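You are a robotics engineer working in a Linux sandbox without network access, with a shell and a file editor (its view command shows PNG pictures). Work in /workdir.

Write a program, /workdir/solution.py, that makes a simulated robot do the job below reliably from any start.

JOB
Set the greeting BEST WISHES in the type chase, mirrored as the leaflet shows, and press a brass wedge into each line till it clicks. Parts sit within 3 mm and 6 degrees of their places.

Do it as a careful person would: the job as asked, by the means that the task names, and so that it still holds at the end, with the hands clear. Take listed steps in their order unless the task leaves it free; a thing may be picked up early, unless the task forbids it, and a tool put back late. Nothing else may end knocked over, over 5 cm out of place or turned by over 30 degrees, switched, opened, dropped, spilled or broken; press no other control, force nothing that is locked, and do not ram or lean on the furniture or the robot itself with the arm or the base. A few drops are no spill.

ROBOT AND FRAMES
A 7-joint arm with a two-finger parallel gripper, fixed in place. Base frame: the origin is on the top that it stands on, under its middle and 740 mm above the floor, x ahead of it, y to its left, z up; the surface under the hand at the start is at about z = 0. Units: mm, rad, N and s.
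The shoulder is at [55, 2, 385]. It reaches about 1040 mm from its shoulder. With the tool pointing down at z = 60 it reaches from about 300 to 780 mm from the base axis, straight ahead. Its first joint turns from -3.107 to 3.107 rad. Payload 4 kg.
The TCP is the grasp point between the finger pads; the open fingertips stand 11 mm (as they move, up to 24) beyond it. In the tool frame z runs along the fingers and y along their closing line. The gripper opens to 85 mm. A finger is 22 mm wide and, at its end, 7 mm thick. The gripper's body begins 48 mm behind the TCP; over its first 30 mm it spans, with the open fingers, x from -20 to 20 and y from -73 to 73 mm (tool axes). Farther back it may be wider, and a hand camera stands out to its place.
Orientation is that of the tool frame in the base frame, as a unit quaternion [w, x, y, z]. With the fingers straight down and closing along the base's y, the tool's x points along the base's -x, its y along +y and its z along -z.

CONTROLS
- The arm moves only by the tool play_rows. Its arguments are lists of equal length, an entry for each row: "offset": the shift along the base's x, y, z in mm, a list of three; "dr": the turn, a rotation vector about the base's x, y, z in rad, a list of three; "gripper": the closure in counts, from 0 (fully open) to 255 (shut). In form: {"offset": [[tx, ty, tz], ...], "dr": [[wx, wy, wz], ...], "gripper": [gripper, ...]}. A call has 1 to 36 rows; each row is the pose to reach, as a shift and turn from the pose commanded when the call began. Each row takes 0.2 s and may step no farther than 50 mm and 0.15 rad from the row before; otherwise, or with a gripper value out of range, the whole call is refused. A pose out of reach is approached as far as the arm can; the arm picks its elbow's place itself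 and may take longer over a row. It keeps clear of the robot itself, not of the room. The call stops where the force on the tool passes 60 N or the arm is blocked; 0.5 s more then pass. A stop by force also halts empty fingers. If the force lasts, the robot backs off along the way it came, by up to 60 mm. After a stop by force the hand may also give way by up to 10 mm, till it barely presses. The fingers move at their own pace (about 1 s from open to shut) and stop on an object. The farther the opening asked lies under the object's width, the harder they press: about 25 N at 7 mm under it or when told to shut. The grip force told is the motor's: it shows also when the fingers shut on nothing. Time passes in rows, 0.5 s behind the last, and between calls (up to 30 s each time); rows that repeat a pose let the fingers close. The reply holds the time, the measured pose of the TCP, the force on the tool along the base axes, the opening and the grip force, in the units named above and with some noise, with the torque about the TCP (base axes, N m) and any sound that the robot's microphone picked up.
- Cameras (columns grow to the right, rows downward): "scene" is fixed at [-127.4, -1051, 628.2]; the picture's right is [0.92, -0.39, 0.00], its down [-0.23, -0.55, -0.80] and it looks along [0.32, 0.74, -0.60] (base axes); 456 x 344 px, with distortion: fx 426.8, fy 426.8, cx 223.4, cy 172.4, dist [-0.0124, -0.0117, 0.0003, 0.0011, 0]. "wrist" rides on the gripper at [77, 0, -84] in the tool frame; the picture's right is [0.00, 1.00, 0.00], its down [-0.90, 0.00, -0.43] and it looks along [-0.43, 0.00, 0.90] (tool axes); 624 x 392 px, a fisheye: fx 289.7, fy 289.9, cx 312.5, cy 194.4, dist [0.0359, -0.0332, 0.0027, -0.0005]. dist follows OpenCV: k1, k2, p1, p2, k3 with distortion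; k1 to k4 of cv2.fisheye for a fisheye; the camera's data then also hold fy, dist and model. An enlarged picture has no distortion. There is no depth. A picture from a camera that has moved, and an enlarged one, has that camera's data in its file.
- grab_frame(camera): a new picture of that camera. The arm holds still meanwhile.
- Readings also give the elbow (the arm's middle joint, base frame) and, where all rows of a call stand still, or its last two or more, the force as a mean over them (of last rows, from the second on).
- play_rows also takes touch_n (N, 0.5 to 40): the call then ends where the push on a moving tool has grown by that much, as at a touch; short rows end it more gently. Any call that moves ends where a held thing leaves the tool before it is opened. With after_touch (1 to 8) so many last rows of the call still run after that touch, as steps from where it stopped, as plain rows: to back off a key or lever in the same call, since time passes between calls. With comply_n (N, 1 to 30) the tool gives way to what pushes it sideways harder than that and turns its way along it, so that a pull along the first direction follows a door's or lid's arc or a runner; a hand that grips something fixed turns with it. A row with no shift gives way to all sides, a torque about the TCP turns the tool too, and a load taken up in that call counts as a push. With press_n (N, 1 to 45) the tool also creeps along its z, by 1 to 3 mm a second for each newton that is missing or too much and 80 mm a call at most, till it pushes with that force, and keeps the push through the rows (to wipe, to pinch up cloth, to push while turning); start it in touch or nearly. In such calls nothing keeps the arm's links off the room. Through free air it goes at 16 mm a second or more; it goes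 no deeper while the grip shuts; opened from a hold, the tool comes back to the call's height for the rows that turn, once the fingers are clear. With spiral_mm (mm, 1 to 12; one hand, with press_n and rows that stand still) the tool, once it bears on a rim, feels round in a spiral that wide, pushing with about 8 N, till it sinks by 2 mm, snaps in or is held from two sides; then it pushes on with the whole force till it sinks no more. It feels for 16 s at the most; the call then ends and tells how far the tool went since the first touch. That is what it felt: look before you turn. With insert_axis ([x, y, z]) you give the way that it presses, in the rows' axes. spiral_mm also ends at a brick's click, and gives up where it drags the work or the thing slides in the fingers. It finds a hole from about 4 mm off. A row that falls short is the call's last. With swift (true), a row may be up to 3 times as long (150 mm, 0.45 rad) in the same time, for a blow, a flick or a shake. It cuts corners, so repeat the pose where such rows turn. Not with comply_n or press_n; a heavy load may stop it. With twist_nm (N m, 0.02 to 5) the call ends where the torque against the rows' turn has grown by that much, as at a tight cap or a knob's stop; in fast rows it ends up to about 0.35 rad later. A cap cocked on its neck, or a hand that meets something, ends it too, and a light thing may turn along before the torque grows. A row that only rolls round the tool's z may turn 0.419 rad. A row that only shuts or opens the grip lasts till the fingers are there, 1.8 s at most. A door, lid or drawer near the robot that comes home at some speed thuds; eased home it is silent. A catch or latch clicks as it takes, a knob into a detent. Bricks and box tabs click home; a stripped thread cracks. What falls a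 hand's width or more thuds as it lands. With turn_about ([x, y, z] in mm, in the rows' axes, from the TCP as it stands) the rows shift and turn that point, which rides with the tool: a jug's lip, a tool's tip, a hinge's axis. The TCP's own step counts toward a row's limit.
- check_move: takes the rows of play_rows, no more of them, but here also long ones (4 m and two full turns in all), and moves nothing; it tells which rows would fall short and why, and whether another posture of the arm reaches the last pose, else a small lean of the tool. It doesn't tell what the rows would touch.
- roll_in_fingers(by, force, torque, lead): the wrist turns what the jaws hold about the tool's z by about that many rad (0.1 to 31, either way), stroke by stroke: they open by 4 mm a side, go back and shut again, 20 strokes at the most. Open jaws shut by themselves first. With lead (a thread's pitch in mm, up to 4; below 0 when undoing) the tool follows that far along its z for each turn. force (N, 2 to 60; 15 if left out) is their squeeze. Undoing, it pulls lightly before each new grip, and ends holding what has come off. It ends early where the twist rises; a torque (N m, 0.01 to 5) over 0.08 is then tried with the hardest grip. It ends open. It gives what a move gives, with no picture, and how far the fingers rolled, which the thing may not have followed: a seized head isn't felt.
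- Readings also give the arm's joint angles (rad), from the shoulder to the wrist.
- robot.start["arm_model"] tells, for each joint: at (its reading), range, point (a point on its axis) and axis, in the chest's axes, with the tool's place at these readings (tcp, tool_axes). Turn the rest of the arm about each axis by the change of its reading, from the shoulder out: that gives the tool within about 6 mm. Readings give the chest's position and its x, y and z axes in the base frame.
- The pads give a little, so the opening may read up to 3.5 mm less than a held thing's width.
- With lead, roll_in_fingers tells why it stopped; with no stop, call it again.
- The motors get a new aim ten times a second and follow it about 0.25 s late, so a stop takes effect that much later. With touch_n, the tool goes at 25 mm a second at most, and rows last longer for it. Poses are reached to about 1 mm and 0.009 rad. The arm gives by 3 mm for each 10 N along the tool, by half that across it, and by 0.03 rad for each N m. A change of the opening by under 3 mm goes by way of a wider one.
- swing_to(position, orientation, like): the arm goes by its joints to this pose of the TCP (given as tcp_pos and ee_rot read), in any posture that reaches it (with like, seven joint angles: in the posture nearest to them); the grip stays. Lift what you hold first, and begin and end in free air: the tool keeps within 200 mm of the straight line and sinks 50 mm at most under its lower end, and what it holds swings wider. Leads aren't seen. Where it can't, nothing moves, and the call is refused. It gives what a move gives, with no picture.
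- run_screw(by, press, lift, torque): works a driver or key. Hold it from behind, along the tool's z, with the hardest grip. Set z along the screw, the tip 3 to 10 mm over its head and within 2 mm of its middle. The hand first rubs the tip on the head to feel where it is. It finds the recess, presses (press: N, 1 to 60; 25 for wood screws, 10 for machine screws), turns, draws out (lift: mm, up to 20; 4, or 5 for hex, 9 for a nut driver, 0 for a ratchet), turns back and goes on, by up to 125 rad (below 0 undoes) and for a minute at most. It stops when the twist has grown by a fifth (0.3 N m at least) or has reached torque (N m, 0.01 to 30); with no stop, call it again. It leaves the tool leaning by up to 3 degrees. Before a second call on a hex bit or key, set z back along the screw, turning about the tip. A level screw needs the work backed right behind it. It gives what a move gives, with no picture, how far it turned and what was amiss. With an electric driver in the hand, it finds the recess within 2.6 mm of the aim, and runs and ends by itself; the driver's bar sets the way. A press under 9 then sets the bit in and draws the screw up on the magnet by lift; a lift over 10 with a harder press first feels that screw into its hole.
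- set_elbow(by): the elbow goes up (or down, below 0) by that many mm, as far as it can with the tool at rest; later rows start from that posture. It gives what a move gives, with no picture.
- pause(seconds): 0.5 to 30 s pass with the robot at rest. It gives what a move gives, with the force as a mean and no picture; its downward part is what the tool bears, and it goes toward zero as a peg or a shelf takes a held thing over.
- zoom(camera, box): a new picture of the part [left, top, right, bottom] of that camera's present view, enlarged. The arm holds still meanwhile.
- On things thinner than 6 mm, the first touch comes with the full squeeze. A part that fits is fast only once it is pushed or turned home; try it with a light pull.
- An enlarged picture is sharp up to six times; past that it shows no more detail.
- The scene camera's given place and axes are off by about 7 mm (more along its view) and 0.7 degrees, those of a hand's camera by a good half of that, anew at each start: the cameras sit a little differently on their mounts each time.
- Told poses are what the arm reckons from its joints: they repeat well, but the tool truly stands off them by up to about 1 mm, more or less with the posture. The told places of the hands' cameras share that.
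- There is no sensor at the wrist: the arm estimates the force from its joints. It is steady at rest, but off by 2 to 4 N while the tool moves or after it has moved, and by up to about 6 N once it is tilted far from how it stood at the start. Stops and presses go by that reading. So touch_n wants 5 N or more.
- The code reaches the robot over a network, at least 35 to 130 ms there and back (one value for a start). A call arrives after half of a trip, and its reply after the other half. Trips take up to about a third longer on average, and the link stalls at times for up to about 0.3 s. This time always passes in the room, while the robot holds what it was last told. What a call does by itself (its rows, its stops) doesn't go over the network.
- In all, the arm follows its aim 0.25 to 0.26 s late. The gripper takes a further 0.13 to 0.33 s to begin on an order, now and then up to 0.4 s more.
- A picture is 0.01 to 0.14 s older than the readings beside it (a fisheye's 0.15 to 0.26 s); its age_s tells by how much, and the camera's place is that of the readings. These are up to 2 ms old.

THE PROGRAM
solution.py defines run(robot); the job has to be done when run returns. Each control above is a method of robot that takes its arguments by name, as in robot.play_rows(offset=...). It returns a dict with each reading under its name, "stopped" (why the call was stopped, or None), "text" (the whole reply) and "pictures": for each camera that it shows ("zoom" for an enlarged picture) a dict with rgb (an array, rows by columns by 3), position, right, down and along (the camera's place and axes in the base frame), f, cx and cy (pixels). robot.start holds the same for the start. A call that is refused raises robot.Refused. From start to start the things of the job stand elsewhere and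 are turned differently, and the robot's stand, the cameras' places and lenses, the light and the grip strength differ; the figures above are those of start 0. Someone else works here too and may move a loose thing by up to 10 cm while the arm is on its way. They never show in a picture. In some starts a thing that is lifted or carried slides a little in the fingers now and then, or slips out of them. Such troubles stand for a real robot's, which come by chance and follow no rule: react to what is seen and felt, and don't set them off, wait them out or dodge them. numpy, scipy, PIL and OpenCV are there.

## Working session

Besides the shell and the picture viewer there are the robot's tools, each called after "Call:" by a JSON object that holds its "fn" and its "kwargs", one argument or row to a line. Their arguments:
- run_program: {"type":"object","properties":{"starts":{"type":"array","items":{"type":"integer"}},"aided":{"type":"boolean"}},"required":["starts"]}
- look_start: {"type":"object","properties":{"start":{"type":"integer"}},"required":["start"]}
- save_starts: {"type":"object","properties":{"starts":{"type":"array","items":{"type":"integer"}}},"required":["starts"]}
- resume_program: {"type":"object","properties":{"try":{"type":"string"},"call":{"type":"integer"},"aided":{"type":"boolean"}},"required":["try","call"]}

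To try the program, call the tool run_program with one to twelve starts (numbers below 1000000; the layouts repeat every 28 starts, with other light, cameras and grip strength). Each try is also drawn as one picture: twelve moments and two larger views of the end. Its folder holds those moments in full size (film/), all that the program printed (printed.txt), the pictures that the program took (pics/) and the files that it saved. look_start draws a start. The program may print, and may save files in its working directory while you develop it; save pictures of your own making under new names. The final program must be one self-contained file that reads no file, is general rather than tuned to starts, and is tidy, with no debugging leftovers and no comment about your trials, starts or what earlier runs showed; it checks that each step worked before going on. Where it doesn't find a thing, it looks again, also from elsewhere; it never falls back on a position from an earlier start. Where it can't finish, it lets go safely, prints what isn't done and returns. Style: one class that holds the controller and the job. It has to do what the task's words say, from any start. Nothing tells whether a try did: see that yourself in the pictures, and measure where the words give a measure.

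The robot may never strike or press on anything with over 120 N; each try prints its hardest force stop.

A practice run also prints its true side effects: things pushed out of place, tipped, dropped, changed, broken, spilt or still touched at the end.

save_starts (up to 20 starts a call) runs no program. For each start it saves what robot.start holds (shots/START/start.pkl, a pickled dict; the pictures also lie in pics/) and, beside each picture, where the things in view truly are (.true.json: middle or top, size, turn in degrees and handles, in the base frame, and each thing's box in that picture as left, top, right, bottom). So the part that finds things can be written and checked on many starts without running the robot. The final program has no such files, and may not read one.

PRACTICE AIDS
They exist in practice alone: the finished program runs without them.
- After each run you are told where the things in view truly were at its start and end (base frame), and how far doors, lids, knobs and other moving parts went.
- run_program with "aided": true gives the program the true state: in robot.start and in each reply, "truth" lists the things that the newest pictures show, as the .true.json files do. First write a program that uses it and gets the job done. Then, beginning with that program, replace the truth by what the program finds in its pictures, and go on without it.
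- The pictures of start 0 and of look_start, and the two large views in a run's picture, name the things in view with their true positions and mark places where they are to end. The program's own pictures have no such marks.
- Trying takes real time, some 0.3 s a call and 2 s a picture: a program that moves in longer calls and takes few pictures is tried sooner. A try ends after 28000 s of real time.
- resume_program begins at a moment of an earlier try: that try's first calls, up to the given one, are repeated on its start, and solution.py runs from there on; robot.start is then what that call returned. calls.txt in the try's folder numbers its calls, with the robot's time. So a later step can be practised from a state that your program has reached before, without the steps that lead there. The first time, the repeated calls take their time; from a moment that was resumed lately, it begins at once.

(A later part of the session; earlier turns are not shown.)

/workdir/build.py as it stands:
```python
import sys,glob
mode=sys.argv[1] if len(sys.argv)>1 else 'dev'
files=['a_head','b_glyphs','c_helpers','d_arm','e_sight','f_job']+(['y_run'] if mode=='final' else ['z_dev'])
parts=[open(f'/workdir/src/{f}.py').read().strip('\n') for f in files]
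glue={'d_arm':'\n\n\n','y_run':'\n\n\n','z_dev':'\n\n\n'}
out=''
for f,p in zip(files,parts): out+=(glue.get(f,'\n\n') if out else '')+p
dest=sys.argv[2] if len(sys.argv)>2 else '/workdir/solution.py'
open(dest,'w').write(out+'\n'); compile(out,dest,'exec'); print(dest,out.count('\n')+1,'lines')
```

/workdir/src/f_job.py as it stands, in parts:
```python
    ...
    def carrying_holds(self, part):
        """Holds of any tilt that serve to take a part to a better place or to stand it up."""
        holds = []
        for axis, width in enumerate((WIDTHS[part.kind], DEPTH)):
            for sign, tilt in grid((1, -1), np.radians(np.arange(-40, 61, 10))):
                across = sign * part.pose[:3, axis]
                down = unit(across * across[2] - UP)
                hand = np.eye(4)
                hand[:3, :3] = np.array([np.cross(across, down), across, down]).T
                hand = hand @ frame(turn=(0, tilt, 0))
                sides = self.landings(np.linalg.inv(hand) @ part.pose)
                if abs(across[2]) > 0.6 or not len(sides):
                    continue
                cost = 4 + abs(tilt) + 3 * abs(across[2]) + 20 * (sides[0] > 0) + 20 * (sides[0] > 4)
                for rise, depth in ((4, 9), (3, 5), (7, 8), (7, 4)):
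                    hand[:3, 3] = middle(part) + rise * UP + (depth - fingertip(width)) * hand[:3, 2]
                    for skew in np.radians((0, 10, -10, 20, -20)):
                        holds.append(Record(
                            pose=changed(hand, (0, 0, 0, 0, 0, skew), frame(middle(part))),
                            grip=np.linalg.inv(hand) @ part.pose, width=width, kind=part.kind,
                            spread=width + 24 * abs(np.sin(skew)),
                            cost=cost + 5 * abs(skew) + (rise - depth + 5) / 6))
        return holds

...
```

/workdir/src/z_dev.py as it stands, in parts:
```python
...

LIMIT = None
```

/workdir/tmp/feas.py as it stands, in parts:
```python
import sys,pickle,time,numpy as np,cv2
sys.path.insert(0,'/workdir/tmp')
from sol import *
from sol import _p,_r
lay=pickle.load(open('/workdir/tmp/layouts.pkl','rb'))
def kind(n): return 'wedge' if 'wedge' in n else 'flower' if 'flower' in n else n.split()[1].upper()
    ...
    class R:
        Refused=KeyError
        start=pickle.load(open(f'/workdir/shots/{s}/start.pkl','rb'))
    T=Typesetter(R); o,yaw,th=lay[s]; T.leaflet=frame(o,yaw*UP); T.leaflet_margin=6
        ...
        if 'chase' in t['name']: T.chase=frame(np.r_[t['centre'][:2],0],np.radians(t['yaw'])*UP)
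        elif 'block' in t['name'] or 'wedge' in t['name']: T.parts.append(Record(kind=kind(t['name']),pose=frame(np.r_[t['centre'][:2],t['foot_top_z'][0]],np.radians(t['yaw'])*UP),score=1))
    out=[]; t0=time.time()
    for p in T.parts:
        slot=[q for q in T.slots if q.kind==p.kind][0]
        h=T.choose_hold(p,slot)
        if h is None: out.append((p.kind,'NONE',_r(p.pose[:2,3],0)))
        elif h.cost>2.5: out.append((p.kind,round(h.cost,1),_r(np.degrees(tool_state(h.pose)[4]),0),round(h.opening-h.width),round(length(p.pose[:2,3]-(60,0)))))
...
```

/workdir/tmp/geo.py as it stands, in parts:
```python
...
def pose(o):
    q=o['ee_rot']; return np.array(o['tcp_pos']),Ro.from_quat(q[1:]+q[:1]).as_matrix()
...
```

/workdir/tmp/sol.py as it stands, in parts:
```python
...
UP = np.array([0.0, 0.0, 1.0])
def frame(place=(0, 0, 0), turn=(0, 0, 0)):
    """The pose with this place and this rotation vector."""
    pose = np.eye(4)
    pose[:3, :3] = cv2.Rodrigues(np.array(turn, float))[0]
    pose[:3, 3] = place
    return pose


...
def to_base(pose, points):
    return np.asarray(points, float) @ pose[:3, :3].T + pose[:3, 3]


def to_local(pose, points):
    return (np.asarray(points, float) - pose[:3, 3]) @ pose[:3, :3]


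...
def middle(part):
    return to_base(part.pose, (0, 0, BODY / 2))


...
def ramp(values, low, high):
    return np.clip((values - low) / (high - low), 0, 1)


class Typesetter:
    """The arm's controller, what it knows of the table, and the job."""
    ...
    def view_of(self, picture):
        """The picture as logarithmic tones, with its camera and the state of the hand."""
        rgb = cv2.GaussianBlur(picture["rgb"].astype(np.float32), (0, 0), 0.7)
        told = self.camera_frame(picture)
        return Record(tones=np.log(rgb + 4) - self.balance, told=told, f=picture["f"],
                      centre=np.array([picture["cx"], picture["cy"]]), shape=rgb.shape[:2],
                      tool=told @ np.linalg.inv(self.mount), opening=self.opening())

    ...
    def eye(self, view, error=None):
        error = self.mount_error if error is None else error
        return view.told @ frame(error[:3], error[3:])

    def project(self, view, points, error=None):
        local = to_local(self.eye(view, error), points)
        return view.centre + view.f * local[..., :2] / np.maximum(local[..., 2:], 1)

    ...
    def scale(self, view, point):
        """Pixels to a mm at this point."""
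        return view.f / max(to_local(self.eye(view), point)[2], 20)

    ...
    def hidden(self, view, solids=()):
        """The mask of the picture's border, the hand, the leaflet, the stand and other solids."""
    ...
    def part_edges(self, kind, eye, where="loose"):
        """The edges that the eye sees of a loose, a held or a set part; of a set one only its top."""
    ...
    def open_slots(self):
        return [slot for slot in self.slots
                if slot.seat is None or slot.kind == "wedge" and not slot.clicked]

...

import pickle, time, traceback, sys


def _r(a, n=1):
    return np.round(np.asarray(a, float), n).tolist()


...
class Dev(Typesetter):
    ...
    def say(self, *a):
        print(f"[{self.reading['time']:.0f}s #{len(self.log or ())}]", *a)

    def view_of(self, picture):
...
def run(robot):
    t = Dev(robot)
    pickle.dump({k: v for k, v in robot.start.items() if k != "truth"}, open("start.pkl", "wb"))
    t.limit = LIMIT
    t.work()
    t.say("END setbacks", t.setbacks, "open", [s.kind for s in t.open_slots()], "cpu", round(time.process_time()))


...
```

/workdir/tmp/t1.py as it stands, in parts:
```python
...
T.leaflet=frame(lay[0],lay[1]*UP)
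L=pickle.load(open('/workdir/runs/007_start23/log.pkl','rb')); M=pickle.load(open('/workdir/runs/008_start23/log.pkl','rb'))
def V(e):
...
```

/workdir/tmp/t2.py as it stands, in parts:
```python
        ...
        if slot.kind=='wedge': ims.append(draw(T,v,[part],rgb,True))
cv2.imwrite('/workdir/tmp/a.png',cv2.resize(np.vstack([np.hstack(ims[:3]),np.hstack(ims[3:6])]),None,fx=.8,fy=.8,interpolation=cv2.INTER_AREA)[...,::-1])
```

```bash
cd /workdir; sed -i 's/slot=\[q for q in T.slots if q.kind==p.kind\]\[0\]/slot=([q for q in T.slots if q.kind==p.kind]+[None])[0]\n        if slot is None: out.append(("spare",p.kind)); continue/' tmp/feas.py; sed -i "s/_r(p.pose\[:2,3\],0)))/_r(p.pose[:2,3],0),_r(to_local(T.leaflet,p.pose[:3,3]),0)))/" tmp/feas.py; python3 tmp/feas.py | tr -d "'"
```

```text
0 14 chase r 411 [(flower, (5.4), -30.0, 16, 204), (E, (4.5), 10.0, 16, 739)] bad 0 0.7
1 14 chase r 490 [(W, (4.6), 10.0, 16, 747), (E, (4.8), 20.0, 16, 222), (S, (6.2), -30.0, 20, 834)] bad 0 0.7
2 14 chase r 435 [(B, (5.2), -20.0, 16, 767), (I, (4.6), 10.0, 16, 750), (wedge, (4.9), 30.0, 16, 236)] bad 0 0.7
3 14 chase r 542 [(B, NONE, [525.0, -727.0], [248.0, 10.0, 0.0]), (E, (5.4), 10.0, 20, 535), (wedge, (4.5), 10.0, 16, 739)] bad 0 1.5
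4 15 chase r 392 [(B, (4.5), -10.0, 16, 751), (flower, (7.3), 60.0, 20, 870), (H, (5.3), -30.0, 16, 198), (wedge, (6.9), -40.0, 6, 493), (spare, R)] bad 0 3.6
5 14 chase r 462 [(B, (5.1), -20.0, 16, 775), (E, (4.6), -10.0, 16, 729)] bad 0 0.6
6 15 chase r 444 [(I, (4.6), 10.0, 16, 754), (wedge, (4.8), -20.0, 16, 227), (spare, R)] bad 0 0.6
7 14 chase r 448 [(B, NONE, [450.0, -707.0], [232.0, 10.0, 0.0]), (wedge, (4.4), 10.0, 16, 743)] bad 0 1.7
8 15 chase r 494 [(S, (4.9), -30.0, 16, 203), (T, (4.7), -20.0, 16, 766), (W, (5.8), -40.0, 16, 881), (spare, A)] bad 0 0.7
9 15 chase r 335 [(S, NONE, [835.0, -34.0], [239.0, 78.0, 0.0]), (wedge, (5.5), -30.0, 16, 189), (spare, R)] bad 0 2.4
10 14 chase r 426 [(S, (4.4), -10.0, 16, 734)] bad 0 0.7
11 14 chase r 495 [(flower, (4.7), -20.0, 16, 242), (B, (4.7), 20.0, 16, 754), (T, (5.2), 20.0, 16, 341), (W, (4.5), -10.0, 16, 353), (H, (5.3), -20.0, 16, 212), (E, NONE, [432.0, -717.0], [258.0, 125.0, 0.0])] bad 7 1.7
12 15 chase r 387 [(flower, (5.4), -30.0, 16, 197), (S, (2.9), -0.0, 6, 526), (I, (5.3), 30.0, 16, 791), (spare, R)] bad 0 0.8
13 15 chase r 419 [(flower, (5.3), -20.0, 16, 778), (B, (5.2), -20.0, 16, 233), (E, (5.3), 20.0, 16, 783), (wedge, (5.0), 10.0, 16, 249), (spare, A)] bad 0 0.8
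14 15 chase r 401 [(E, (4.7), -20.0, 16, 249), (wedge, (5.4), -20.0, 16, 214), (spare, R)] bad 0 0.7
15 15 chase r 523 [(B, (4.8), 30.0, 16, 818), (E, (5.2), -10.0, 16, 243), (S, (4.9), -30.0, 16, 833), (spare, R)] bad 0 0.7
16 14 chase r 605 [(E, (4.7), 20.0, 16, 767), (T, (6.0), 50.0, 16, 915), (H, (4.8), -30.0, 16, 787)] bad 0 0.7
17 15 chase r 437 [(S, (6.1), 20.0, 16, 832), (wedge, (5.5), -10.0, 20, 440), (spare, R)] bad 0 1.4
18 14 chase r 514 [(I, (4.6), -20.0, 16, 744), (E, (4.6), -10.0, 16, 752), (wedge, (6.1), 40.0, 16, 879)] bad 0 0.7
19 15 chase r 451 [(H, (4.5), -20.0, 16, 336), (E, NONE, [669.0, 593.0], [252.0, 115.0, 0.0]), (spare, A)] bad 0 1.5
20 14 chase r 464 [(B, (5.3), 30.0, 16, 818), (I, (7.0), 20.0, 20, 829)] bad 0 1.0
21 15 chase r 523 [(E, NONE, [506.0, -212.0], [-213.0, 6.0, 0.0]), (flower, (6.0), 50.0, 16, 862), (wedge, (4.8), 30.0, 16, 839), (spare, A)] bad 0 5.9
22 14 chase r 416 [(H, (5.2), -20.0, 16, 455), (E, (9.0), 10.0, 24, 782)] bad 0 1.9
23 15 chase r 339 [(S, (4.8), -20.0, 16, 237), (spare, R)] bad 0 0.6
24 15 chase r 439 [(flower, (4.9), -20.0, 16, 208), (T, (5.3), -20.0, 16, 208), (H, (5.8), -40.0, 16, 86), (E, (4.6), -10.0, 16, 735), (wedge, (4.8), 10.0, 16, 759), (spare, R)] bad 0 0.8
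25 14 chase r 514 [(B, (4.5), 10.0, 16, 726), (W, (7.1), -0.0, 24, 522), (E, (5.3), 30.0, 16, 784), (wedge, (5.7), -40.0, 16, 851)] bad 0 3.7
26 15 chase r 493 [(flower, (4.6), -20.0, 16, 769), (wedge, (5.3), -20.0, 16, 790), (spare, A)] bad 0 0.7
27 14 chase r 510 [(S, (4.4), 10.0, 16, 732), (flower, (5.9), -40.0, 16, 882), (E, NONE, [505.0, -699.0], [274.0, 53.0, 0.0])] bad 0 1.6
```

```bash
cd /workdir; python3 - <<'E'
s=open('/workdir/src/f_job.py').read()
s=s.replace("cost = 4 + abs(tilt) + 3","cost = 4 + max(tilt, -2 * tilt) + 3")
open('/workdir/src/f_job.py','w').write(s)
E
python3 build.py dev; sed -i 's/^LIMIT = None/LIMIT = "explore"/' solution.py
```

```text
/workdir/solution.py 1721 lines
```

Call:
{"fn": "run_program", "kwargs": {
  "starts": [3,7,9,11]
}}

```text
start 3: the program ran to its end; ended at 42 s after 28 calls; force stops 0; side effects: none; picture: runs/009_start3/film.png
truly, at the start (base frame, mm): type chase middle [305.0, -484.0, 10.0], turned 177.0 degrees; flower block middle [333.0, -377.0, 12.0], turned 45.0 degrees; letter b block middle [525.0, -727.0, 12.0], turned -84.0 degrees; letter e block middle [540.0, -237.0, 12.0], turned -113.0 degrees; letter s block middle [123.0, -574.0, 12.0], turned 94.0 degrees; letter t block middle [337.0, -248.0, 16.0], turned 124.0 degrees; flower block middle [385.0, -383.0, 12.0], turned 133.0 degrees; letter w block middle [451.0, -123.0, 12.0], turned 133.0 degrees; letter i block middle [128.0, -410.0, 12.0], turned 146.0 degrees; letter s block middle [377.0, -603.0, 16.0], turned 11.0 degrees; letter h block middle [417.0, -224.0, 16.0], turned -166.0 degrees; letter e block middle [89.0, -514.0, 12.0], turned 166.0 degrees; letter s block middle [443.0, -443.0, 12.0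], turned 134.0 degrees; brass wedge middle [311.0, -101.0, 11.0], turned 90.0 degrees; brass wedge middle [349.0, -680.0, 15.0], turned -57.0 degrees; greeting leaflet middle [584.0, -482.0, 133.0], turned -88.0 degrees
truly, at the end (base frame, mm): type chase middle [305.0, -484.0, 10.0], turned 177.0 degrees; flower block middle [333.0, -377.0, 12.0], turned 45.0 degrees; letter b block middle [525.0, -727.0, 12.0], turned -84.0 degrees; letter e block middle [540.0, -237.0, 12.0], turned -113.0 degrees; letter s block middle [123.0, -574.0, 12.0], turned 94.0 degrees; letter t block middle [337.0, -248.0, 16.0], turned 124.0 degrees; flower block middle [385.0, -383.0, 12.0], turned 133.0 degrees; letter w block middle [451.0, -123.0, 12.0], turned 133.0 degrees; letter i block middle [128.0, -410.0, 12.0], turned 146.0 degrees; letter s block middle [377.0, -603.0, 16.0], turned 11.0 degrees; letter h block middle [417.0, -224.0, 16.0], turned -166.0 degrees; letter e block middle [89.0, -514.0, 12.0], turned 166.0 degrees; letter s block middle [443.0, -443.0, 12.0], turned 134.0 degrees; brass wedge middle [311.0, -101.0, 11.0], turned 90.0 degrees; brass wedge middle [349.0, -680.0, 15.0], turned -57.0 degrees; letter r block middle [298.0, -638.0, 16.0], turned -82.0 degrees
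[33s #11] calibrate True [0.63, 0.32, -4.76] [-0.26, -0.09, -0.12] [304.2, -482.9, -0.0] yaw 176.5 tilt 0.0 balance [-0.01, -0.09, 0.0]
[38s #12] leaflet [501.8, -479.4, 0.0] yaw -87.0 tilt 0.0 -> [486.3, -484.6, 0.0] yaw -87.6 tilt 0.0 6.0
[38s #12]   part S [442.8, -441.3, -0.1] yaw 134.3 tilt 0.1 0.55
[38s #12]   part None [539.5, -235.6, 0.0] yaw 66.9 tilt 0.0 0.0
[38s #12]   part I [525.2, -722.5, 0.0] yaw -84.8 tilt 0.1 0.56
[38s #12]   part None [380.8, -610.1, 0.0] yaw 45.0 tilt 0.0 0.0
[38s #12]   part None [420.4, -908.9, 0.0] yaw 88.9 tilt 0.0 0.0
[38s #12]   part None [323.3, -1200.5, 0.0] yaw 23.3 tilt 0.0 0.0
[38s #12]   part None [328.7, -905.0, 0.0] yaw 55.1 tilt 0.0 0.0
[38s #12]   part None [305.7, -1119.9, 0.0] yaw 80.2 tilt 0.0 0.0
[38s #12]   part wedge [348.1, -678.1, 3.9] yaw -54.0 tilt 0.0 0.7
[38s #12]   part flower [384.9, -381.7, -0.3] yaw -48.2 tilt 0.0 0.66
[38s #12]   part None [295.9, -633.0, 0.0] yaw 40.4 tilt 0.0 0.0
[38s #12]   part None [92.4, -514.3, 0.0] yaw 76.4 tilt 0.0 0.0
[38s #12]   part flower [333.2, -375.0, -0.3] yaw -134.0 tilt 0.2 0.67
[38s #12]   part T [337.0, -246.6, 3.9] yaw 123.1 tilt 0.0 0.65
[38s #12]   part None [300.2, -195.3, 0.0] yaw 89.8 tilt 0.0 0.0
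[38s #12]   part wedge [311.9, -99.6, -0.2] yaw 92.8 tilt 0.1 0.72
Not done: the flower in line 1 is not in its place
Not done: the B in line 1 is not in its place
Not done: the E in line 1 is not in its place
Not done: the S in line 1 is not in its place
Not done: the T in line 1 is not in its place
Not done: the flower in line 1 is not in its place
Not done: the wedge in line 1 is not in its place
Not done: the W in line 2 is not in its place
Not done: the I in line 2 is not in its place
Not done: the S in line 2 is not in its place
Not done: the H in line 2 is not in its place
Not done: the E in line 2 is not in its place
Not done: the S in line 2 is not in its place
Not done: the wedge in line 2 is not in its place
[42s #13] END setbacks 100 open ['flower', 'B', 'E', 'S', 'T', 'flower', 'wedge', 'W', 'I', 'S', 'H', 'E', 'S', 'wedge'] cpu 7

start 7: the program ran to its end; ended at 48 s after 28 calls; force stops 0; side effects: none; picture: runs/009_start7/film.png
truly, at the start (base frame, mm): type chase middle [100.0, -446.0, 10.0], turned 18.0 degrees; flower block middle [374.0, -194.0, 16.0], turned -63.0 degrees; letter b block middle [450.0, -707.0, 12.0], turned 137.0 degrees; letter e block middle [319.0, -379.0, 12.0], turned -32.0 degrees; letter s block middle [118.0, -663.0, 12.0], turned 89.0 degrees; letter t block middle [298.0, -119.0, 12.0], turned 1.0 degrees; flower block middle [355.0, -535.0, 12.0], turned 24.0 degrees; letter w block middle [240.0, -492.0, 12.0], turned -167.0 degrees; letter i block middle [299.0, -603.0, 16.0], turned 1.0 degrees; letter s block middle [180.0, -661.0, 16.0], turned -70.0 degrees; letter h block middle [398.0, -71.0, 12.0], turned 72.0 degrees; letter e block middle [281.0, -543.0, 12.0], turned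 -48.0 degrees; letter s block middle [331.0, -439.0, 12.0], turned -63.0 degrees; brass wedge middle [325.0, -490.0, 11.0], turned -86.0 degrees; brass wedge middle [366.0, -677.0, 15.0], turned 170.0 degrees; greeting leaflet middle [542.0, -460.0, 133.0], turned -90.0 degrees
truly, at the end (base frame, mm): type chase middle [100.0, -446.0, 10.0], turned 18.0 degrees; flower block middle [374.0, -194.0, 16.0], turned -63.0 degrees; letter b block middle [450.0, -707.0, 12.0], turned 137.0 degrees; letter e block middle [319.0, -379.0, 12.0], turned -32.0 degrees; letter s block middle [118.0, -663.0, 12.0], turned 89.0 degrees; letter t block middle [298.0, -119.0, 12.0], turned 1.0 degrees; flower block middle [355.0, -535.0, 12.0], turned 24.0 degrees; letter w block middle [240.0, -492.0, 12.0], turned -167.0 degrees; letter i block middle [299.0, -603.0, 16.0], turned 1.0 degrees; letter s block middle [180.0, -661.0, 16.0], turned -70.0 degrees; letter h block middle [398.0, -71.0, 12.0], turned 72.0 degrees; letter e block middle [281.0, -543.0, 12.0], turned -48.0 degrees; letter s block middle [331.0, -439.0, 12.0], turned -63.0 degrees; brass wedge middle [325.0, -490.0, 11.0], turned -86.0 degrees; brass wedge middle [366.0, -677.0, 15.0], turned 170.0 degrees; letter r block middle [248.0, -638.0, 16.0], turned -82.0 degrees
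[33s #11] calibrate True [-2.56, 1.64, 2.99] [0.16, 0.65, 0.49] [100.3, -445.6, 0.0] yaw 17.8 tilt 0.0 balance [0.04, -0.05, 0.0]
[43s #12] leaflet [440.0, -475.0, 0.0] yaw -90.0 tilt 0.0 -> [445.6, -458.7, 0.0] yaw -90.5 tilt 0.0 6.0
[43s #12]   part flower [355.1, -533.7, -0.0] yaw 23.8 tilt 0.0 0.57
[43s #12]   part flower [377.2, -192.0, 3.8] yaw 115.2 tilt 0.1 0.75
[43s #12]   part None [325.4, -381.4, 0.0] yaw 57.5 tilt 0.0 0.0
[43s #12]   part None [372.9, -906.1, 0.0] yaw 78.0 tilt 0.0 0.0
[43s #12]   part wedge [368.8, -676.4, 3.9] yaw 170.3 tilt 0.0 0.79
[43s #12]   part None [249.6, -1121.6, 0.0] yaw 48.2 tilt 0.0 0.0
[43s #12]   part None [279.3, -908.1, 0.0] yaw 59.8 tilt 0.0 0.0
[43s #12]   part I [247.6, -635.3, 4.0] yaw 98.2 tilt 0.0 0.58
[43s #12]   part S [180.3, -661.9, 3.9] yaw -70.0 tilt 0.1 0.61
[43s #12]   part None [297.6, -605.6, 0.0] yaw 79.2 tilt 0.0 0.0
[43s #12]   part None [280.1, -542.4, 0.0] yaw 55.9 tilt 0.0 0.0
[43s #12]   part None [234.2, -489.6, 0.0] yaw 54.5 tilt 0.0 0.0
[43s #12]   part None [119.0, -659.6, 0.0] yaw 80.6 tilt 0.0 0.0
[43s #12]   part I [299.4, -120.7, -0.0] yaw 0.9 tilt 0.0 0.61
[43s #12]   part None [243.3, -197.6, 0.0] yaw 87.7 tilt 0.0 0.0
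[43s #12]   part None [257.3, -206.3, 0.0] yaw 14.7 tilt 0.0 0.0
Not done: the flower in line 1 is not in its place
Not done: the B in line 1 is not in its place
Not done: the E in line 1 is not in its place
Not done: the S in line 1 is not in its place
Not done: the T in line 1 is not in its place
Not done: the flower in line 1 is not in its place
Not done: the wedge in line 1 is not in its place
Not done: the W in line 2 is not in its place
Not done: the I in line 2 is not in its place
Not done: the S in line 2 is not in its place
Not done: the H in line 2 is not in its place
Not done: the E in line 2 is not in its place
Not done: the S in line 2 is not in its place
Not done: the wedge in line 2 is not in its place
[48s #13] END setbacks 100 open ['flower', 'B', 'E', 'S', 'T', 'flower', 'wedge', 'W', 'I', 'S', 'H', 'E', 'S', 'wedge'] cpu 7

start 9: the program ran to its end; ended at 53 s after 29 calls; force stops 0; side effects: none; picture: runs/009_start9/film.png
truly, at the start (base frame, mm): type chase middle [380.0, -100.0, 10.0], turned -133.0 degrees; flower block middle [225.0, 247.0, 12.0], turned 60.0 degrees; letter b block middle [476.0, 57.0, 12.0], turned 149.0 degrees; letter e block middle [420.0, 324.0, 12.0], turned -137.0 degrees; letter s block middle [470.0, -374.0, 12.0], turned 70.0 degrees; letter t block middle [450.0, 356.0, 12.0], turned 125.0 degrees; flower block middle [706.0, -89.0, 16.0], turned -96.0 degrees; letter w block middle [339.0, 82.0, 16.0], turned -37.0 degrees; letter i block middle [593.0, -411.0, 12.0], turned 33.0 degrees; letter s block middle [835.0, -34.0, 12.0], turned 137.0 degrees; letter h block middle [437.0, 187.0, 16.0], turned 43.0 degrees; letter e block middle [531.0, 71.0, 12.0], turned -35.0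 degrees; letter s block middle [556.0, -14.0, 12.0], turned 86.0 degrees; brass wedge middle [244.0, -45.0, 11.0], turned 91.0 degrees; brass wedge middle [495.0, -309.0, 11.0], turned -70.0 degrees; letter r block middle [591.0, -170.0, 16.0], turned -37.0 degrees
truly, at the end (base frame, mm): type chase middle [380.0, -100.0, 10.0], turned -133.0 degrees; flower block middle [225.0, 247.0, 12.0], turned 60.0 degrees; letter b block middle [476.0, 57.0, 12.0], turned 149.0 degrees; letter e block middle [420.0, 324.0, 12.0], turned -137.0 degrees; letter s block middle [470.0, -374.0, 12.0], turned 70.0 degrees; flower block middle [706.0, -89.0, 16.0], turned -96.0 degrees; letter w block middle [339.0, 82.0, 16.0], turned -37.0 degrees; letter i block middle [593.0, -411.0, 12.0], turned 33.0 degrees; letter s block middle [835.0, -34.0, 12.0], turned 137.0 degrees; letter h block middle [437.0, 187.0, 16.0], turned 43.0 degrees; letter e block middle [531.0, 71.0, 12.0], turned -35.0 degrees; letter s block middle [556.0, -14.0, 12.0], turned 86.0 degrees; brass wedge middle [244.0, -45.0, 11.0], turned 91.0 degrees; brass wedge middle [495.0, -309.0, 11.0], turned -70.0 degrees; letter r block middle [591.0, -170.0, 16.0], turned -37.0 degrees; cream type tray middle [331.0, 133.0, 6.0], turned -45.0 degrees
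[42s #11] calibrate True [2.5, 2.19, 9.89] [0.16, -0.38, 0.05] [379.4, -100.3, 0.3] yaw -132.7 tilt 0.0 balance [0.09, -0.02, 0.0]
[48s #12] leaflet [610.2, 79.9, 0.0] yaw -45.0 tilt 0.0 -> [593.6, 92.1, -0.0] yaw -41.3 tilt 0.0 6.0
[48s #12]   part None [491.3, -309.5, 0.0] yaw 20.2 tilt 0.0 0.0
[48s #12]   part None [474.1, -378.0, 0.0] yaw 76.4 tilt 0.0 0.0
[48s #12]   part None [868.1, -270.6, 0.0] yaw 14.5 tilt 0.0 0.0
[48s #12]   part None [800.6, -341.0, 0.0] yaw 8.0 tilt 0.0 0.0
[48s #12]   part None [829.1, -37.6, 0.0] yaw 46.1 tilt 0.0 0.0
[48s #12]   part None [1083.4, -299.9, 0.0] yaw 67.5 tilt 0.0 0.0
[48s #12]   part flower [704.9, -87.9, 3.7] yaw -95.2 tilt 0.1 0.69
[48s #12]   part I [587.5, -167.5, 4.0] yaw 144.0 tilt 0.0 0.55
[48s #12]   part S [530.4, 71.5, 0.0] yaw 143.2 tilt 0.1 0.6
[48s #12]   part wedge [241.1, -46.3, -0.2] yaw -89.2 tilt 0.1 0.7
[48s #12]   part flower [224.6, 245.9, -0.1] yaw -119.9 tilt 0.1 0.63
[48s #12]   part W [339.3, 81.0, 3.7] yaw -35.8 tilt 0.1 0.66
[48s #12]   part T [449.0, 355.1, -0.0] yaw 126.3 tilt 0.1 0.63
[48s #12]   part None [469.9, 59.8, 0.0] yaw 59.1 tilt 0.0 0.0
[48s #12]   part None [283.9, 144.4, 0.0] yaw 53.7 tilt 0.0 0.0
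[48s #12]   part None [423.2, 328.4, 0.0] yaw 44.7 tilt 0.0 0.0
[48s #12]   part None [413.8, 319.5, 0.0] yaw 41.8 tilt 0.0 0.0
Not done: the flower in line 1 is not in its place
Not done: the B in line 1 is not in its place
Not done: the E in line 1 is not in its place
Not done: the S in line 1 is not in its place
Not done: the T in line 1 is not in its place
Not done: the flower in line 1 is not in its place
Not done: the wedge in line 1 is not in its place
Not done: the W in line 2 is not in its place
Not done: the I in line 2 is not in its place
Not done: the S in line 2 is not in its place
Not done: the H in line 2 is not in its place
Not done: the E in line 2 is not in its place
Not done: the S in line 2 is not in its place
Not done: the wedge in line 2 is not in its place
[53s #13] END setbacks 100 open ['flower', 'B', 'E', 'S', 'T', 'flower', 'wedge', 'W', 'I', 'S', 'H', 'E', 'S', 'wedge'] cpu 7

start 11: the program ran to its end; ended at 52 s after 30 calls; force stops 0; side effects: none; picture: runs/009_start11/film.png
truly, at the start (base frame, mm): type chase middle [227.0, -466.0, 10.0], turned -82.0 degrees; flower block middle [225.0, -177.0, 16.0], turned 29.0 degrees; letter b block middle [109.0, -752.0, 16.0], turned 31.0 degrees; letter e block middle [79.0, -440.0, 12.0], turned 129.0 degrees; letter s block middle [241.0, -663.0, 16.0], turned 138.0 degrees; letter t block middle [345.0, -187.0, 12.0], turned -140.0 degrees; flower block middle [124.0, -479.0, 12.0], turned -50.0 degrees; letter w block middle [225.0, -312.0, 16.0], turned 117.0 degrees; letter i block middle [26.0, -674.0, 16.0], turned 13.0 degrees; letter s block middle [-5.0, -478.0, 12.0], turned 18.0 degrees; letter h block middle [251.0, -92.0, 12.0], turned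 141.0 degrees; letter e block middle [432.0, -717.0, 12.0], turned 43.0 degrees; letter s block middle [121.0, -431.0, 12.0], turned 17.0 degrees; brass wedge middle [142.0, -242.0, 15.0], turned -118.0 degrees; brass wedge middle [-37.0, -424.0, 11.0], turned 153.0 degrees; greeting leaflet middle [435.0, -454.0, 133.0], turned -93.0 degrees
truly, at the end (base frame, mm): type chase middle [227.0, -466.0, 10.0], turned -82.0 degrees; flower block middle [225.0, -177.0, 16.0], turned 29.0 degrees; letter b block middle [109.0, -752.0, 16.0], turned 31.0 degrees; letter e block middle [79.0, -440.0, 12.0], turned 129.0 degrees; letter s block middle [241.0, -663.0, 16.0], turned 138.0 degrees; letter t block middle [345.0, -187.0, 12.0], turned -140.0 degrees; flower block middle [124.0, -479.0, 12.0], turned -50.0 degrees; letter w block middle [225.0, -312.0, 16.0], turned 117.0 degrees; letter i block middle [26.0, -674.0, 16.0], turned 13.0 degrees; letter s block middle [-5.0, -478.0, 12.0], turned 18.0 degrees; letter h block middle [251.0, -92.0, 12.0], turned 141.0 degrees; letter e block middle [432.0, -717.0, 12.0], turned 43.0 degrees; letter s block middle [121.0, -431.0, 12.0], turned 17.0 degrees; brass wedge middle [142.0, -242.0, 15.0], turned -118.0 degrees; brass wedge middle [-37.0, -424.0, 11.0], turned 153.0 degrees; letter r block middle [100.0, -666.0, 16.0], turned -78.0 degrees
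[36s #11] calibrate True [3.45, 3.01, 1.67] [0.02, -0.01, -0.17] [227.9, -466.1, 0.0] yaw -82.3 tilt 0.0 balance [-0.07, -0.12, 0.0]
[46s #12] leaflet [320.8, -452.4, 0.0] yaw -93.0 tilt 0.0 -> [337.6, -448.9, -0.0] yaw -93.2 tilt 0.0 6.0
[46s #12]   part T [344.8, -185.8, -0.1] yaw -137.4 tilt 0.1 0.61
[46s #12]   part W [225.3, -311.6, 3.9] yaw 117.3 tilt 0.0 0.63
[46s #12]   part None [272.0, -907.0, 0.0] yaw 74.7 tilt 0.0 0.0
[46s #12]   part None [174.8, -907.7, 0.0] yaw 56.3 tilt 0.0 0.0
[46s #12]   part E [431.6, -716.9, -0.0] yaw 43.4 tilt 0.0 0.56
[46s #12]   part None [392.0, -1091.2, 0.0] yaw 24.5 tilt 0.0 0.0
[46s #12]   part None [104.8, -752.0, 0.0] yaw 88.9 tilt 0.0 0.0
[46s #12]   part R [99.5, -665.3, 3.6] yaw -77.3 tilt 0.1 0.68
[46s #12]   part flower [123.6, -478.8, -0.2] yaw -50.4 tilt 0.0 0.61
[46s #12]   part None [-37.0, -423.1, 0.0] yaw 63.3 tilt 0.0 0.0
[46s #12]   part None [119.1, -432.0, 0.0] yaw 18.2 tilt 0.0 0.0
[46s #12]   part None [77.3, -445.5, 0.0] yaw 4.4 tilt 0.0 0.0
[46s #12]   part None [25.2, -666.4, 0.0] yaw 12.9 tilt 0.0 0.0
[46s #12]   part flower [225.3, -176.3, 3.8] yaw 26.2 tilt 0.1 0.68
[46s #12]   part wedge [141.7, -241.8, 3.7] yaw -119.1 tilt 0.1 0.63
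[46s #12]   part None [150.4, -196.9, 0.0] yaw 89.1 tilt 0.0 0.0
[46s #12]   part None [250.5, -93.5, 0.0] yaw 48.1 tilt 0.0 0.0
Not done: the flower in line 1 is not in its place
Not done: the B in line 1 is not in its place
Not done: the E in line 1 is not in its place
Not done: the S in line 1 is not in its place
Not done: the T in line 1 is not in its place
Not done: the flower in line 1 is not in its place
Not done: the wedge in line 1 is not in its place
Not done: the W in line 2 is not in its place
Not done: the I in line 2 is not in its place
Not done: the S in line 2 is not in its place
Not done: the H in line 2 is not in its place
Not done: the E in line 2 is not in its place
Not done: the S in line 2 is not in its place
Not done: the wedge in line 2 is not in its place
[52s #13] END setbacks 100 open ['flower', 'B', 'E', 'S', 'T', 'flower', 'wedge', 'W', 'I', 'S', 'H', 'E', 'S', 'wedge'] cpu 7
```

```bash
cd /workdir; python3 - <<'E'
s=open('/workdir/src/z_dev.py').read()
s=s.replace('''import pickle, time, traceback, sys
''','''import pickle, time, traceback, sys, builtins


def print(*a, **k):
    with open("dev.txt", "a") as f:
        builtins.print(*a, file=f)
''')
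s=s.replace('''    t.say("END setbacks", t.setbacks, "open", [s.kind for s in t.open_slots()], "cpu", round(time.process_time()))''','''    t.say("END setbacks", t.setbacks, "open", len(t.open_slots()), "cpu", round(time.process_time()))
    builtins.print("END setbacks", t.setbacks, "open", len(t.open_slots()))''')
open('/workdir/src/z_dev.py','w').write(s)
E
python3 build.py dev tmp/sol.py
cat > tmp/rp.py <<'E'
"""offline replay helpers"""
import sys,pickle,time,copy,glob,json,numpy as np,cv2
sys.path.insert(0,'/workdir/tmp')
from sol import *
from sol import _p,_r
from builtins import print
lay=pickle.load(open('/workdir/tmp/layouts.pkl','rb'))
def kind(n): return 'wedge' if 'wedge' in n else 'flower' if 'flower' in n else n.split()[1].upper()
def truth(s): return [Record(kind=kind(t['name']),pose=frame(np.r_[t['centre'][:2],t['foot_top_z'][0]],np.radians(t['yaw'])*UP),score=1) for t in lay[s%28][2] if 'block' in t['name'] or 'wedge' in t['name']]
def load(run):
    d='/workdir/runs/'+run; L=[]
    with open(d+'/views.pkl','rb') as f:
        while True:
            try: L.append(pickle.load(f))
            except EOFError: break
    class R:
        Refused=KeyError
        start=pickle.load(open(d+'/start.pkl','rb'))
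    return Typesetter(R),L
def rgb(e): return cv2.imdecode(e['png'],1)
def state(T,e):
    for k,v in copy.deepcopy(e['state']).items(): setattr(T,k,v)
    T.plain=cv2.imdecode(e['maps'],0).astype(np.float32)-1
    T.reading=e['reading']
    T.survey_map() if hasattr(T,'survey_map') else None
def view(T,e):
    T.reading=e['reading']; v=T.view_of({**e['picture'],'rgb':rgb(e)}); return v
def draw(T,v,parts,im,where='loose',col=(0,255,255)):
    im=im.copy()
    for p in parts:
        c=T.project(v,middle(p))
        if not (0<c[0]<624 and 0<c[1]<624): continue
        cv2.putText(im,f"{p.kind} {getattr(p,'score',0):.2f}",(int(c[0])+14,int(c[1])-14),0,.4,(255,0,0),1)
        if not p.kind: continue
        e=T.part_edges(p.kind,to_local(p.pose,T.eye(v)[:3,3]),where)
        if T.scale(v,middle(p))>2.5:
            for u in T.project(v,to_base(p.pose,e[:,:3])): cv2.circle(im,tuple(np.round(u*4).astype(int)),3,col,-1,cv2.LINE_AA,2)
    return im
def mont(ims,cols,sc=1,out='/workdir/tmp/a.png'):
    H=max(i.shape[0] for i in ims);W=max(i.shape[1] for i in ims); M=np.zeros((-(-len(ims)//cols)*H,cols*W,3),np.uint8)
    for k,i in enumerate(ims): M[k//cols*H:k//cols*H+i.shape[0],k%cols*W:k%cols*W+i.shape[1]]=i
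    cv2.imwrite(out,cv2.resize(M,None,fx=sc,fy=sc,interpolation=cv2.INTER_AREA if sc<1 else cv2.INTER_CUBIC)[...,::-1])
E
cat > tmp/t4.py <<'E'
from rp import *
T,L=load(sys.argv[1]); state(T,L[-1]); ims=[]
for e in L[1:7]+L[11:12]:
    v=view(T,e); im=rgb(e); h=T.hidden(v); im[h]=im[h]*0.7+(60,0,0); ims.append(draw(T,v,T.parts,im)); print(round(v.f),_r(v.told[:3,3],0),_r(v.told[:3,2],2))
ims.append(np.dstack([((T.plain+1)*120).astype(np.uint8)]*3))
mont(ims,4,.7)
E
cd tmp; python3 t4.py 009_start3
```

```text
tmp/sol.py 1727 linesTraceback (most recent call last):
  File "/workdir/tmp/t4.py", line 4, in <module>
    v=view(T,e); im=rgb(e); h=T.hidden(v); im[h]=im[h]*0.7+(60,0,0); ims.append(draw(T,v,T.parts,im)); print(round(v.f),_r(v.told[:3,3],0),_r(v.told[:3,2],2))
                                                                                                                        ^^
NameError: name '_r' is not defined
```

View /workdir/tmp/a.png

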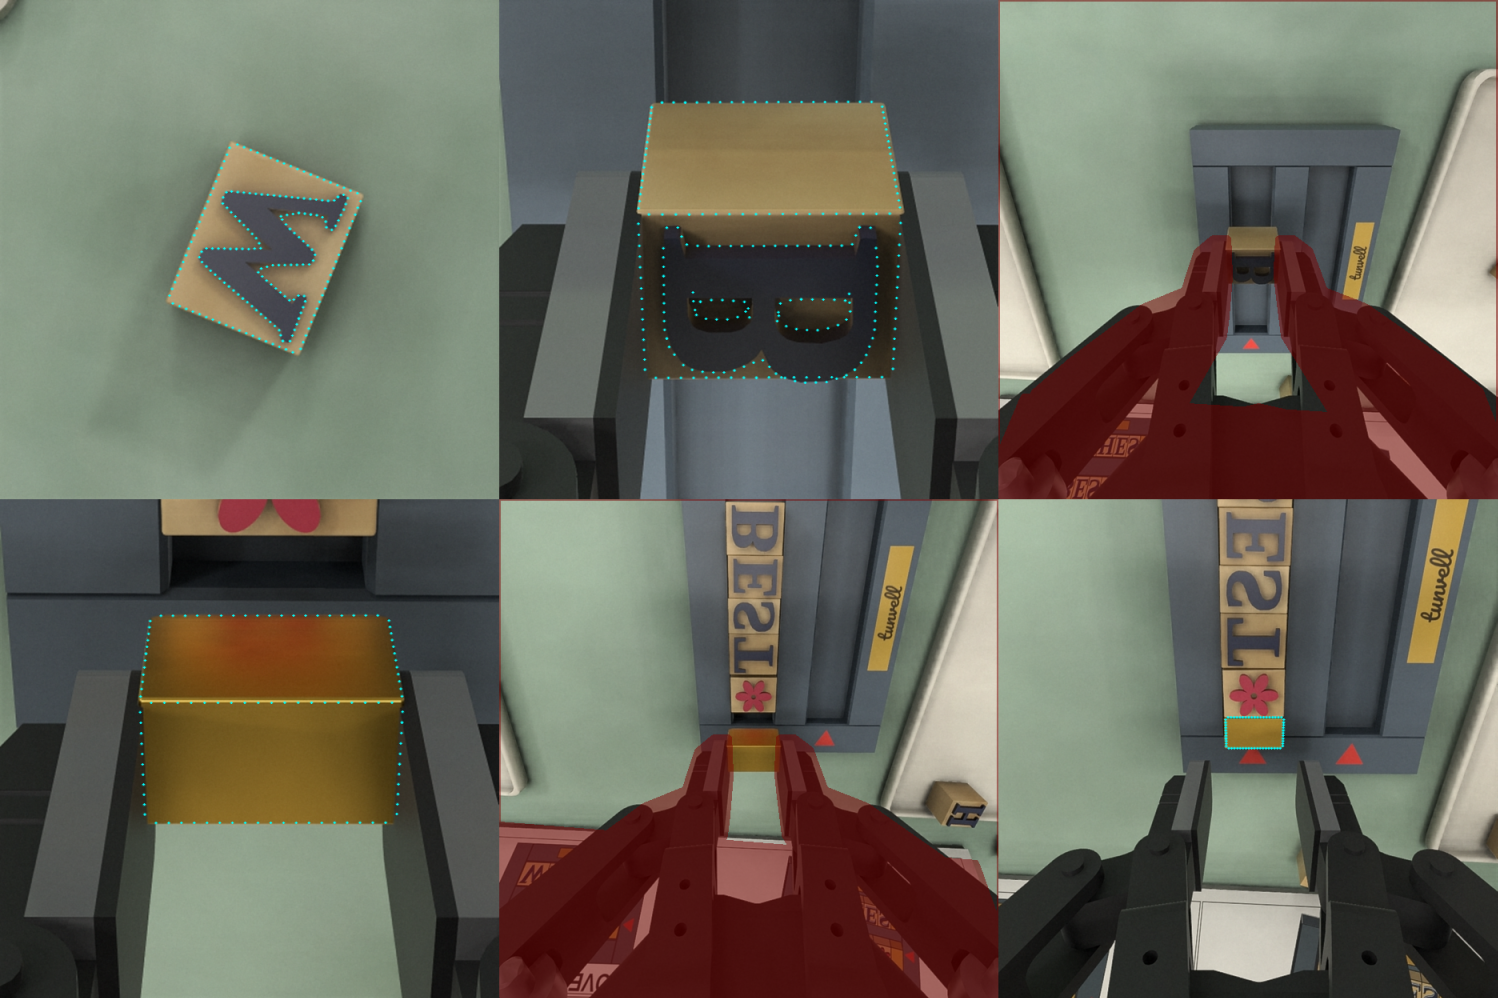

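```bash
cd /workdir/tmp; sed -i 's/^from sol import _p,_r/from sol import _p as P_,_r as R_/' rp.py; sed -i 's/_r(/R_(/g' t4.py; python3 t4.py 009_start3
```

```text
466 [433.0, -185.0, 434.0] [0.23, 0.06, -0.97]
468 [453.0, -529.0, 433.0] [0.17, 0.17, -0.97]
468 [482.0, -654.0, 376.0] [0.0, -0.25, -0.97]
468 [142.0, -790.0, 420.0] [0.0, 0.01, -1.0]
468 [116.0, -544.0, 420.0] [-0.0, 0.24, -0.97]
468 [111.0, -296.0, 417.0] [0.0, 0.43, -0.9]
466 [458.0, -476.0, 573.0] [-0.01, 0.0, -1.0]
```

View /workdir/tmp/a.png

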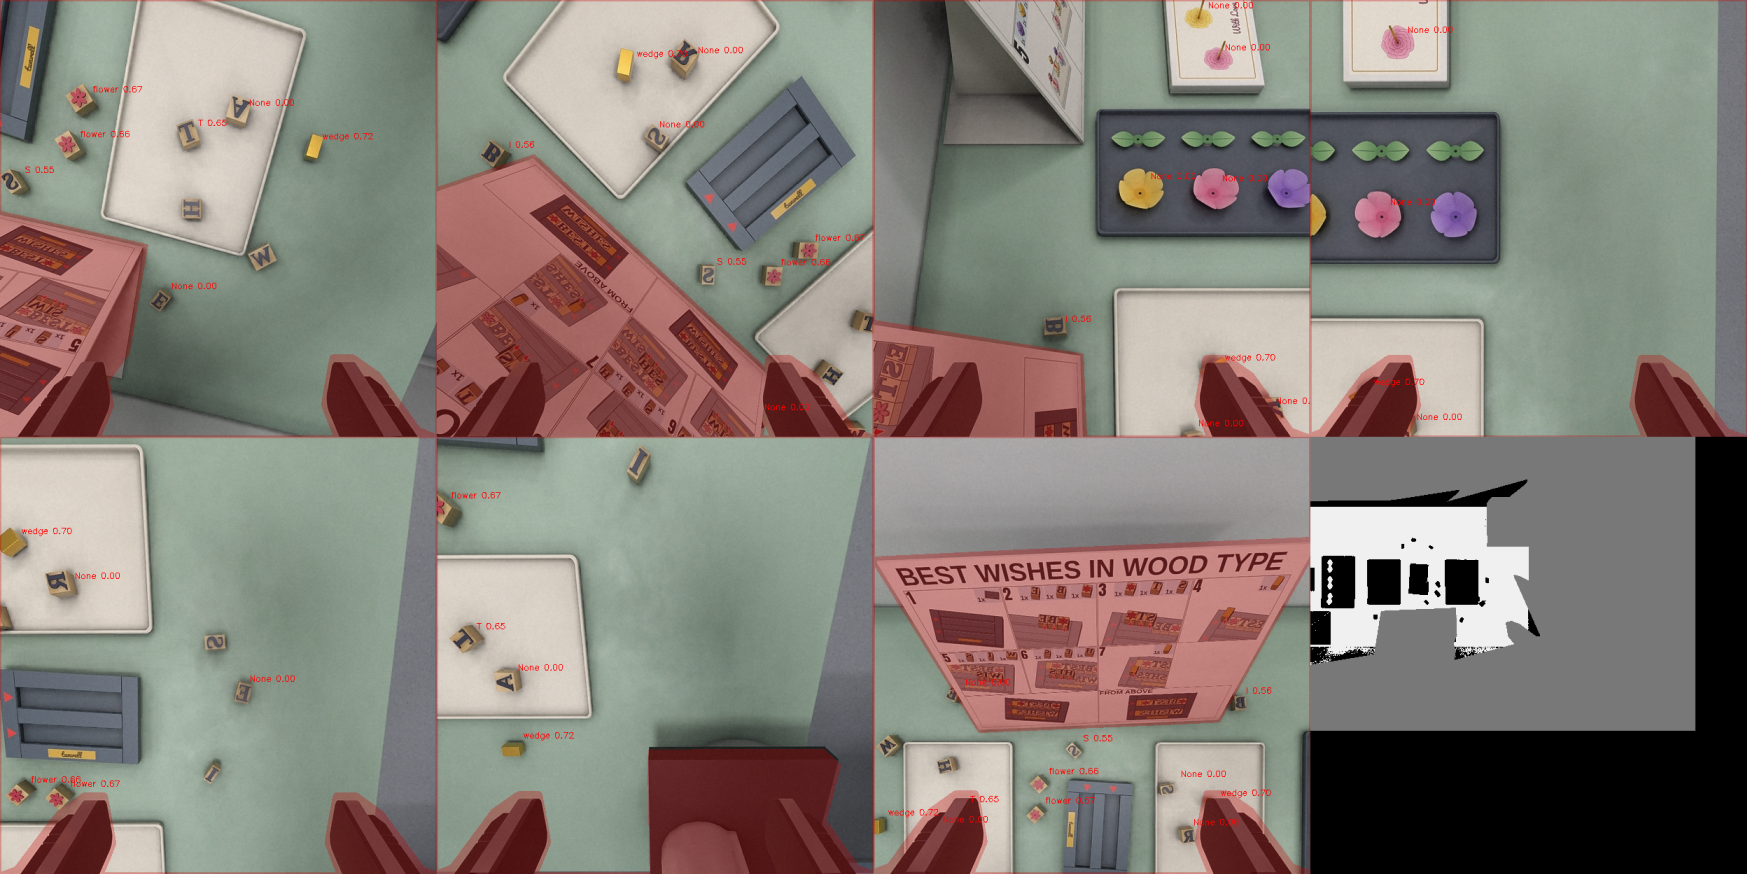

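```bash
cd /workdir/tmp; cat > t5.py <<'E'
from rp import *
ims=[]
for s in (3,7,9,11):
    T,L=load(f'009_start{s}'); state(T,L[-1]); rows=[]
    for k,e in enumerate(L[1:7]):
        v=view(T,e); h=T.hidden(v); sc=v.f/420
        sm=cv2.GaussianBlur(v.tones,(0,0),3.0*sc)
        red=sm@np.float32(RED); warm=sm@np.float32(WARM); lum=sm[...,1]
        for p in truth(s):
            u=T.project(v,to_base(p.pose,(0,0,16))).round().astype(int)
            if u.min()>15 and u.max()<609 and not h[u[1],u[0]]:
                w=np.s_[u[1]-5:u[1]+6,u[0]-5:u[0]+6]; rows.append((p.pose[2,3],red[w].max(),warm[w].max()))
        if k in(1,4): ims+= [rgb(e),np.dstack([ramp(red,-.2,.2),ramp(warm,0,.4),ramp(warm,0,.4)*0]).__mul__(255).astype(np.uint8)]
    rows=np.array(rows)
    for z in (0,4):
        r=rows[rows[:,0]==z]; print(s,z,len(r),'red',R_(np.sort(r[:,1])[:4],2),'warm',R_(np.sort(r[:,2])[:4],2))
    v=view(T,L[2]); t=v.tones.reshape(-1,3); br=t[t[:,1]>np.percentile(t[:,1],90)]; print('  tray',R_(np.percentile(br@RED,[10,50,90]),2),R_(np.percentile(br@WARM,[10,50,90]),2))
mont([ims[i] for i in (0,1,4,5,8,9,14,15)],4,.6)
E
python3 t5.py
```

```text
3 0 18 red [0.0, 0.01, 0.01, 0.02] warm [0.19, 0.21, 0.22, 0.22]
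3 4 6 red [0.02, 0.04, 0.05, 0.06] warm [0.22, 0.28, 0.33, 0.36]
  tray [-0.05, -0.04, -0.04] [0.1, 0.11, 0.11]
7 0 16 red [-0.08, 0.01, 0.02, 0.02] warm [0.11, 0.22, 0.23, 0.25]
7 4 6 red [-0.05, 0.05, 0.06, 0.1] warm [0.34, 0.35, 0.44, 0.44]
  tray [-0.06, -0.05, -0.04] [0.09, 0.1, 0.1]
9 0 18 red [-0.04, -0.01, 0.01, 0.01] warm [0.2, 0.22, 0.26, 0.28]
9 4 10 red [0.01, 0.03, 0.03, 0.04] warm [0.16, 0.2, 0.25, 0.3]
  tray [-0.05, -0.04, -0.04] [0.09, 0.1, 0.11]
11 0 13 red [-0.03, 0.02, 0.02, 0.03] warm [0.22, 0.23, 0.25, 0.29]
11 4 12 red [0.02, 0.02, 0.02, 0.03] warm [0.22, 0.22, 0.25, 0.26]
  tray [-0.05, -0.04, -0.04] [0.1, 0.11, 0.11]
```

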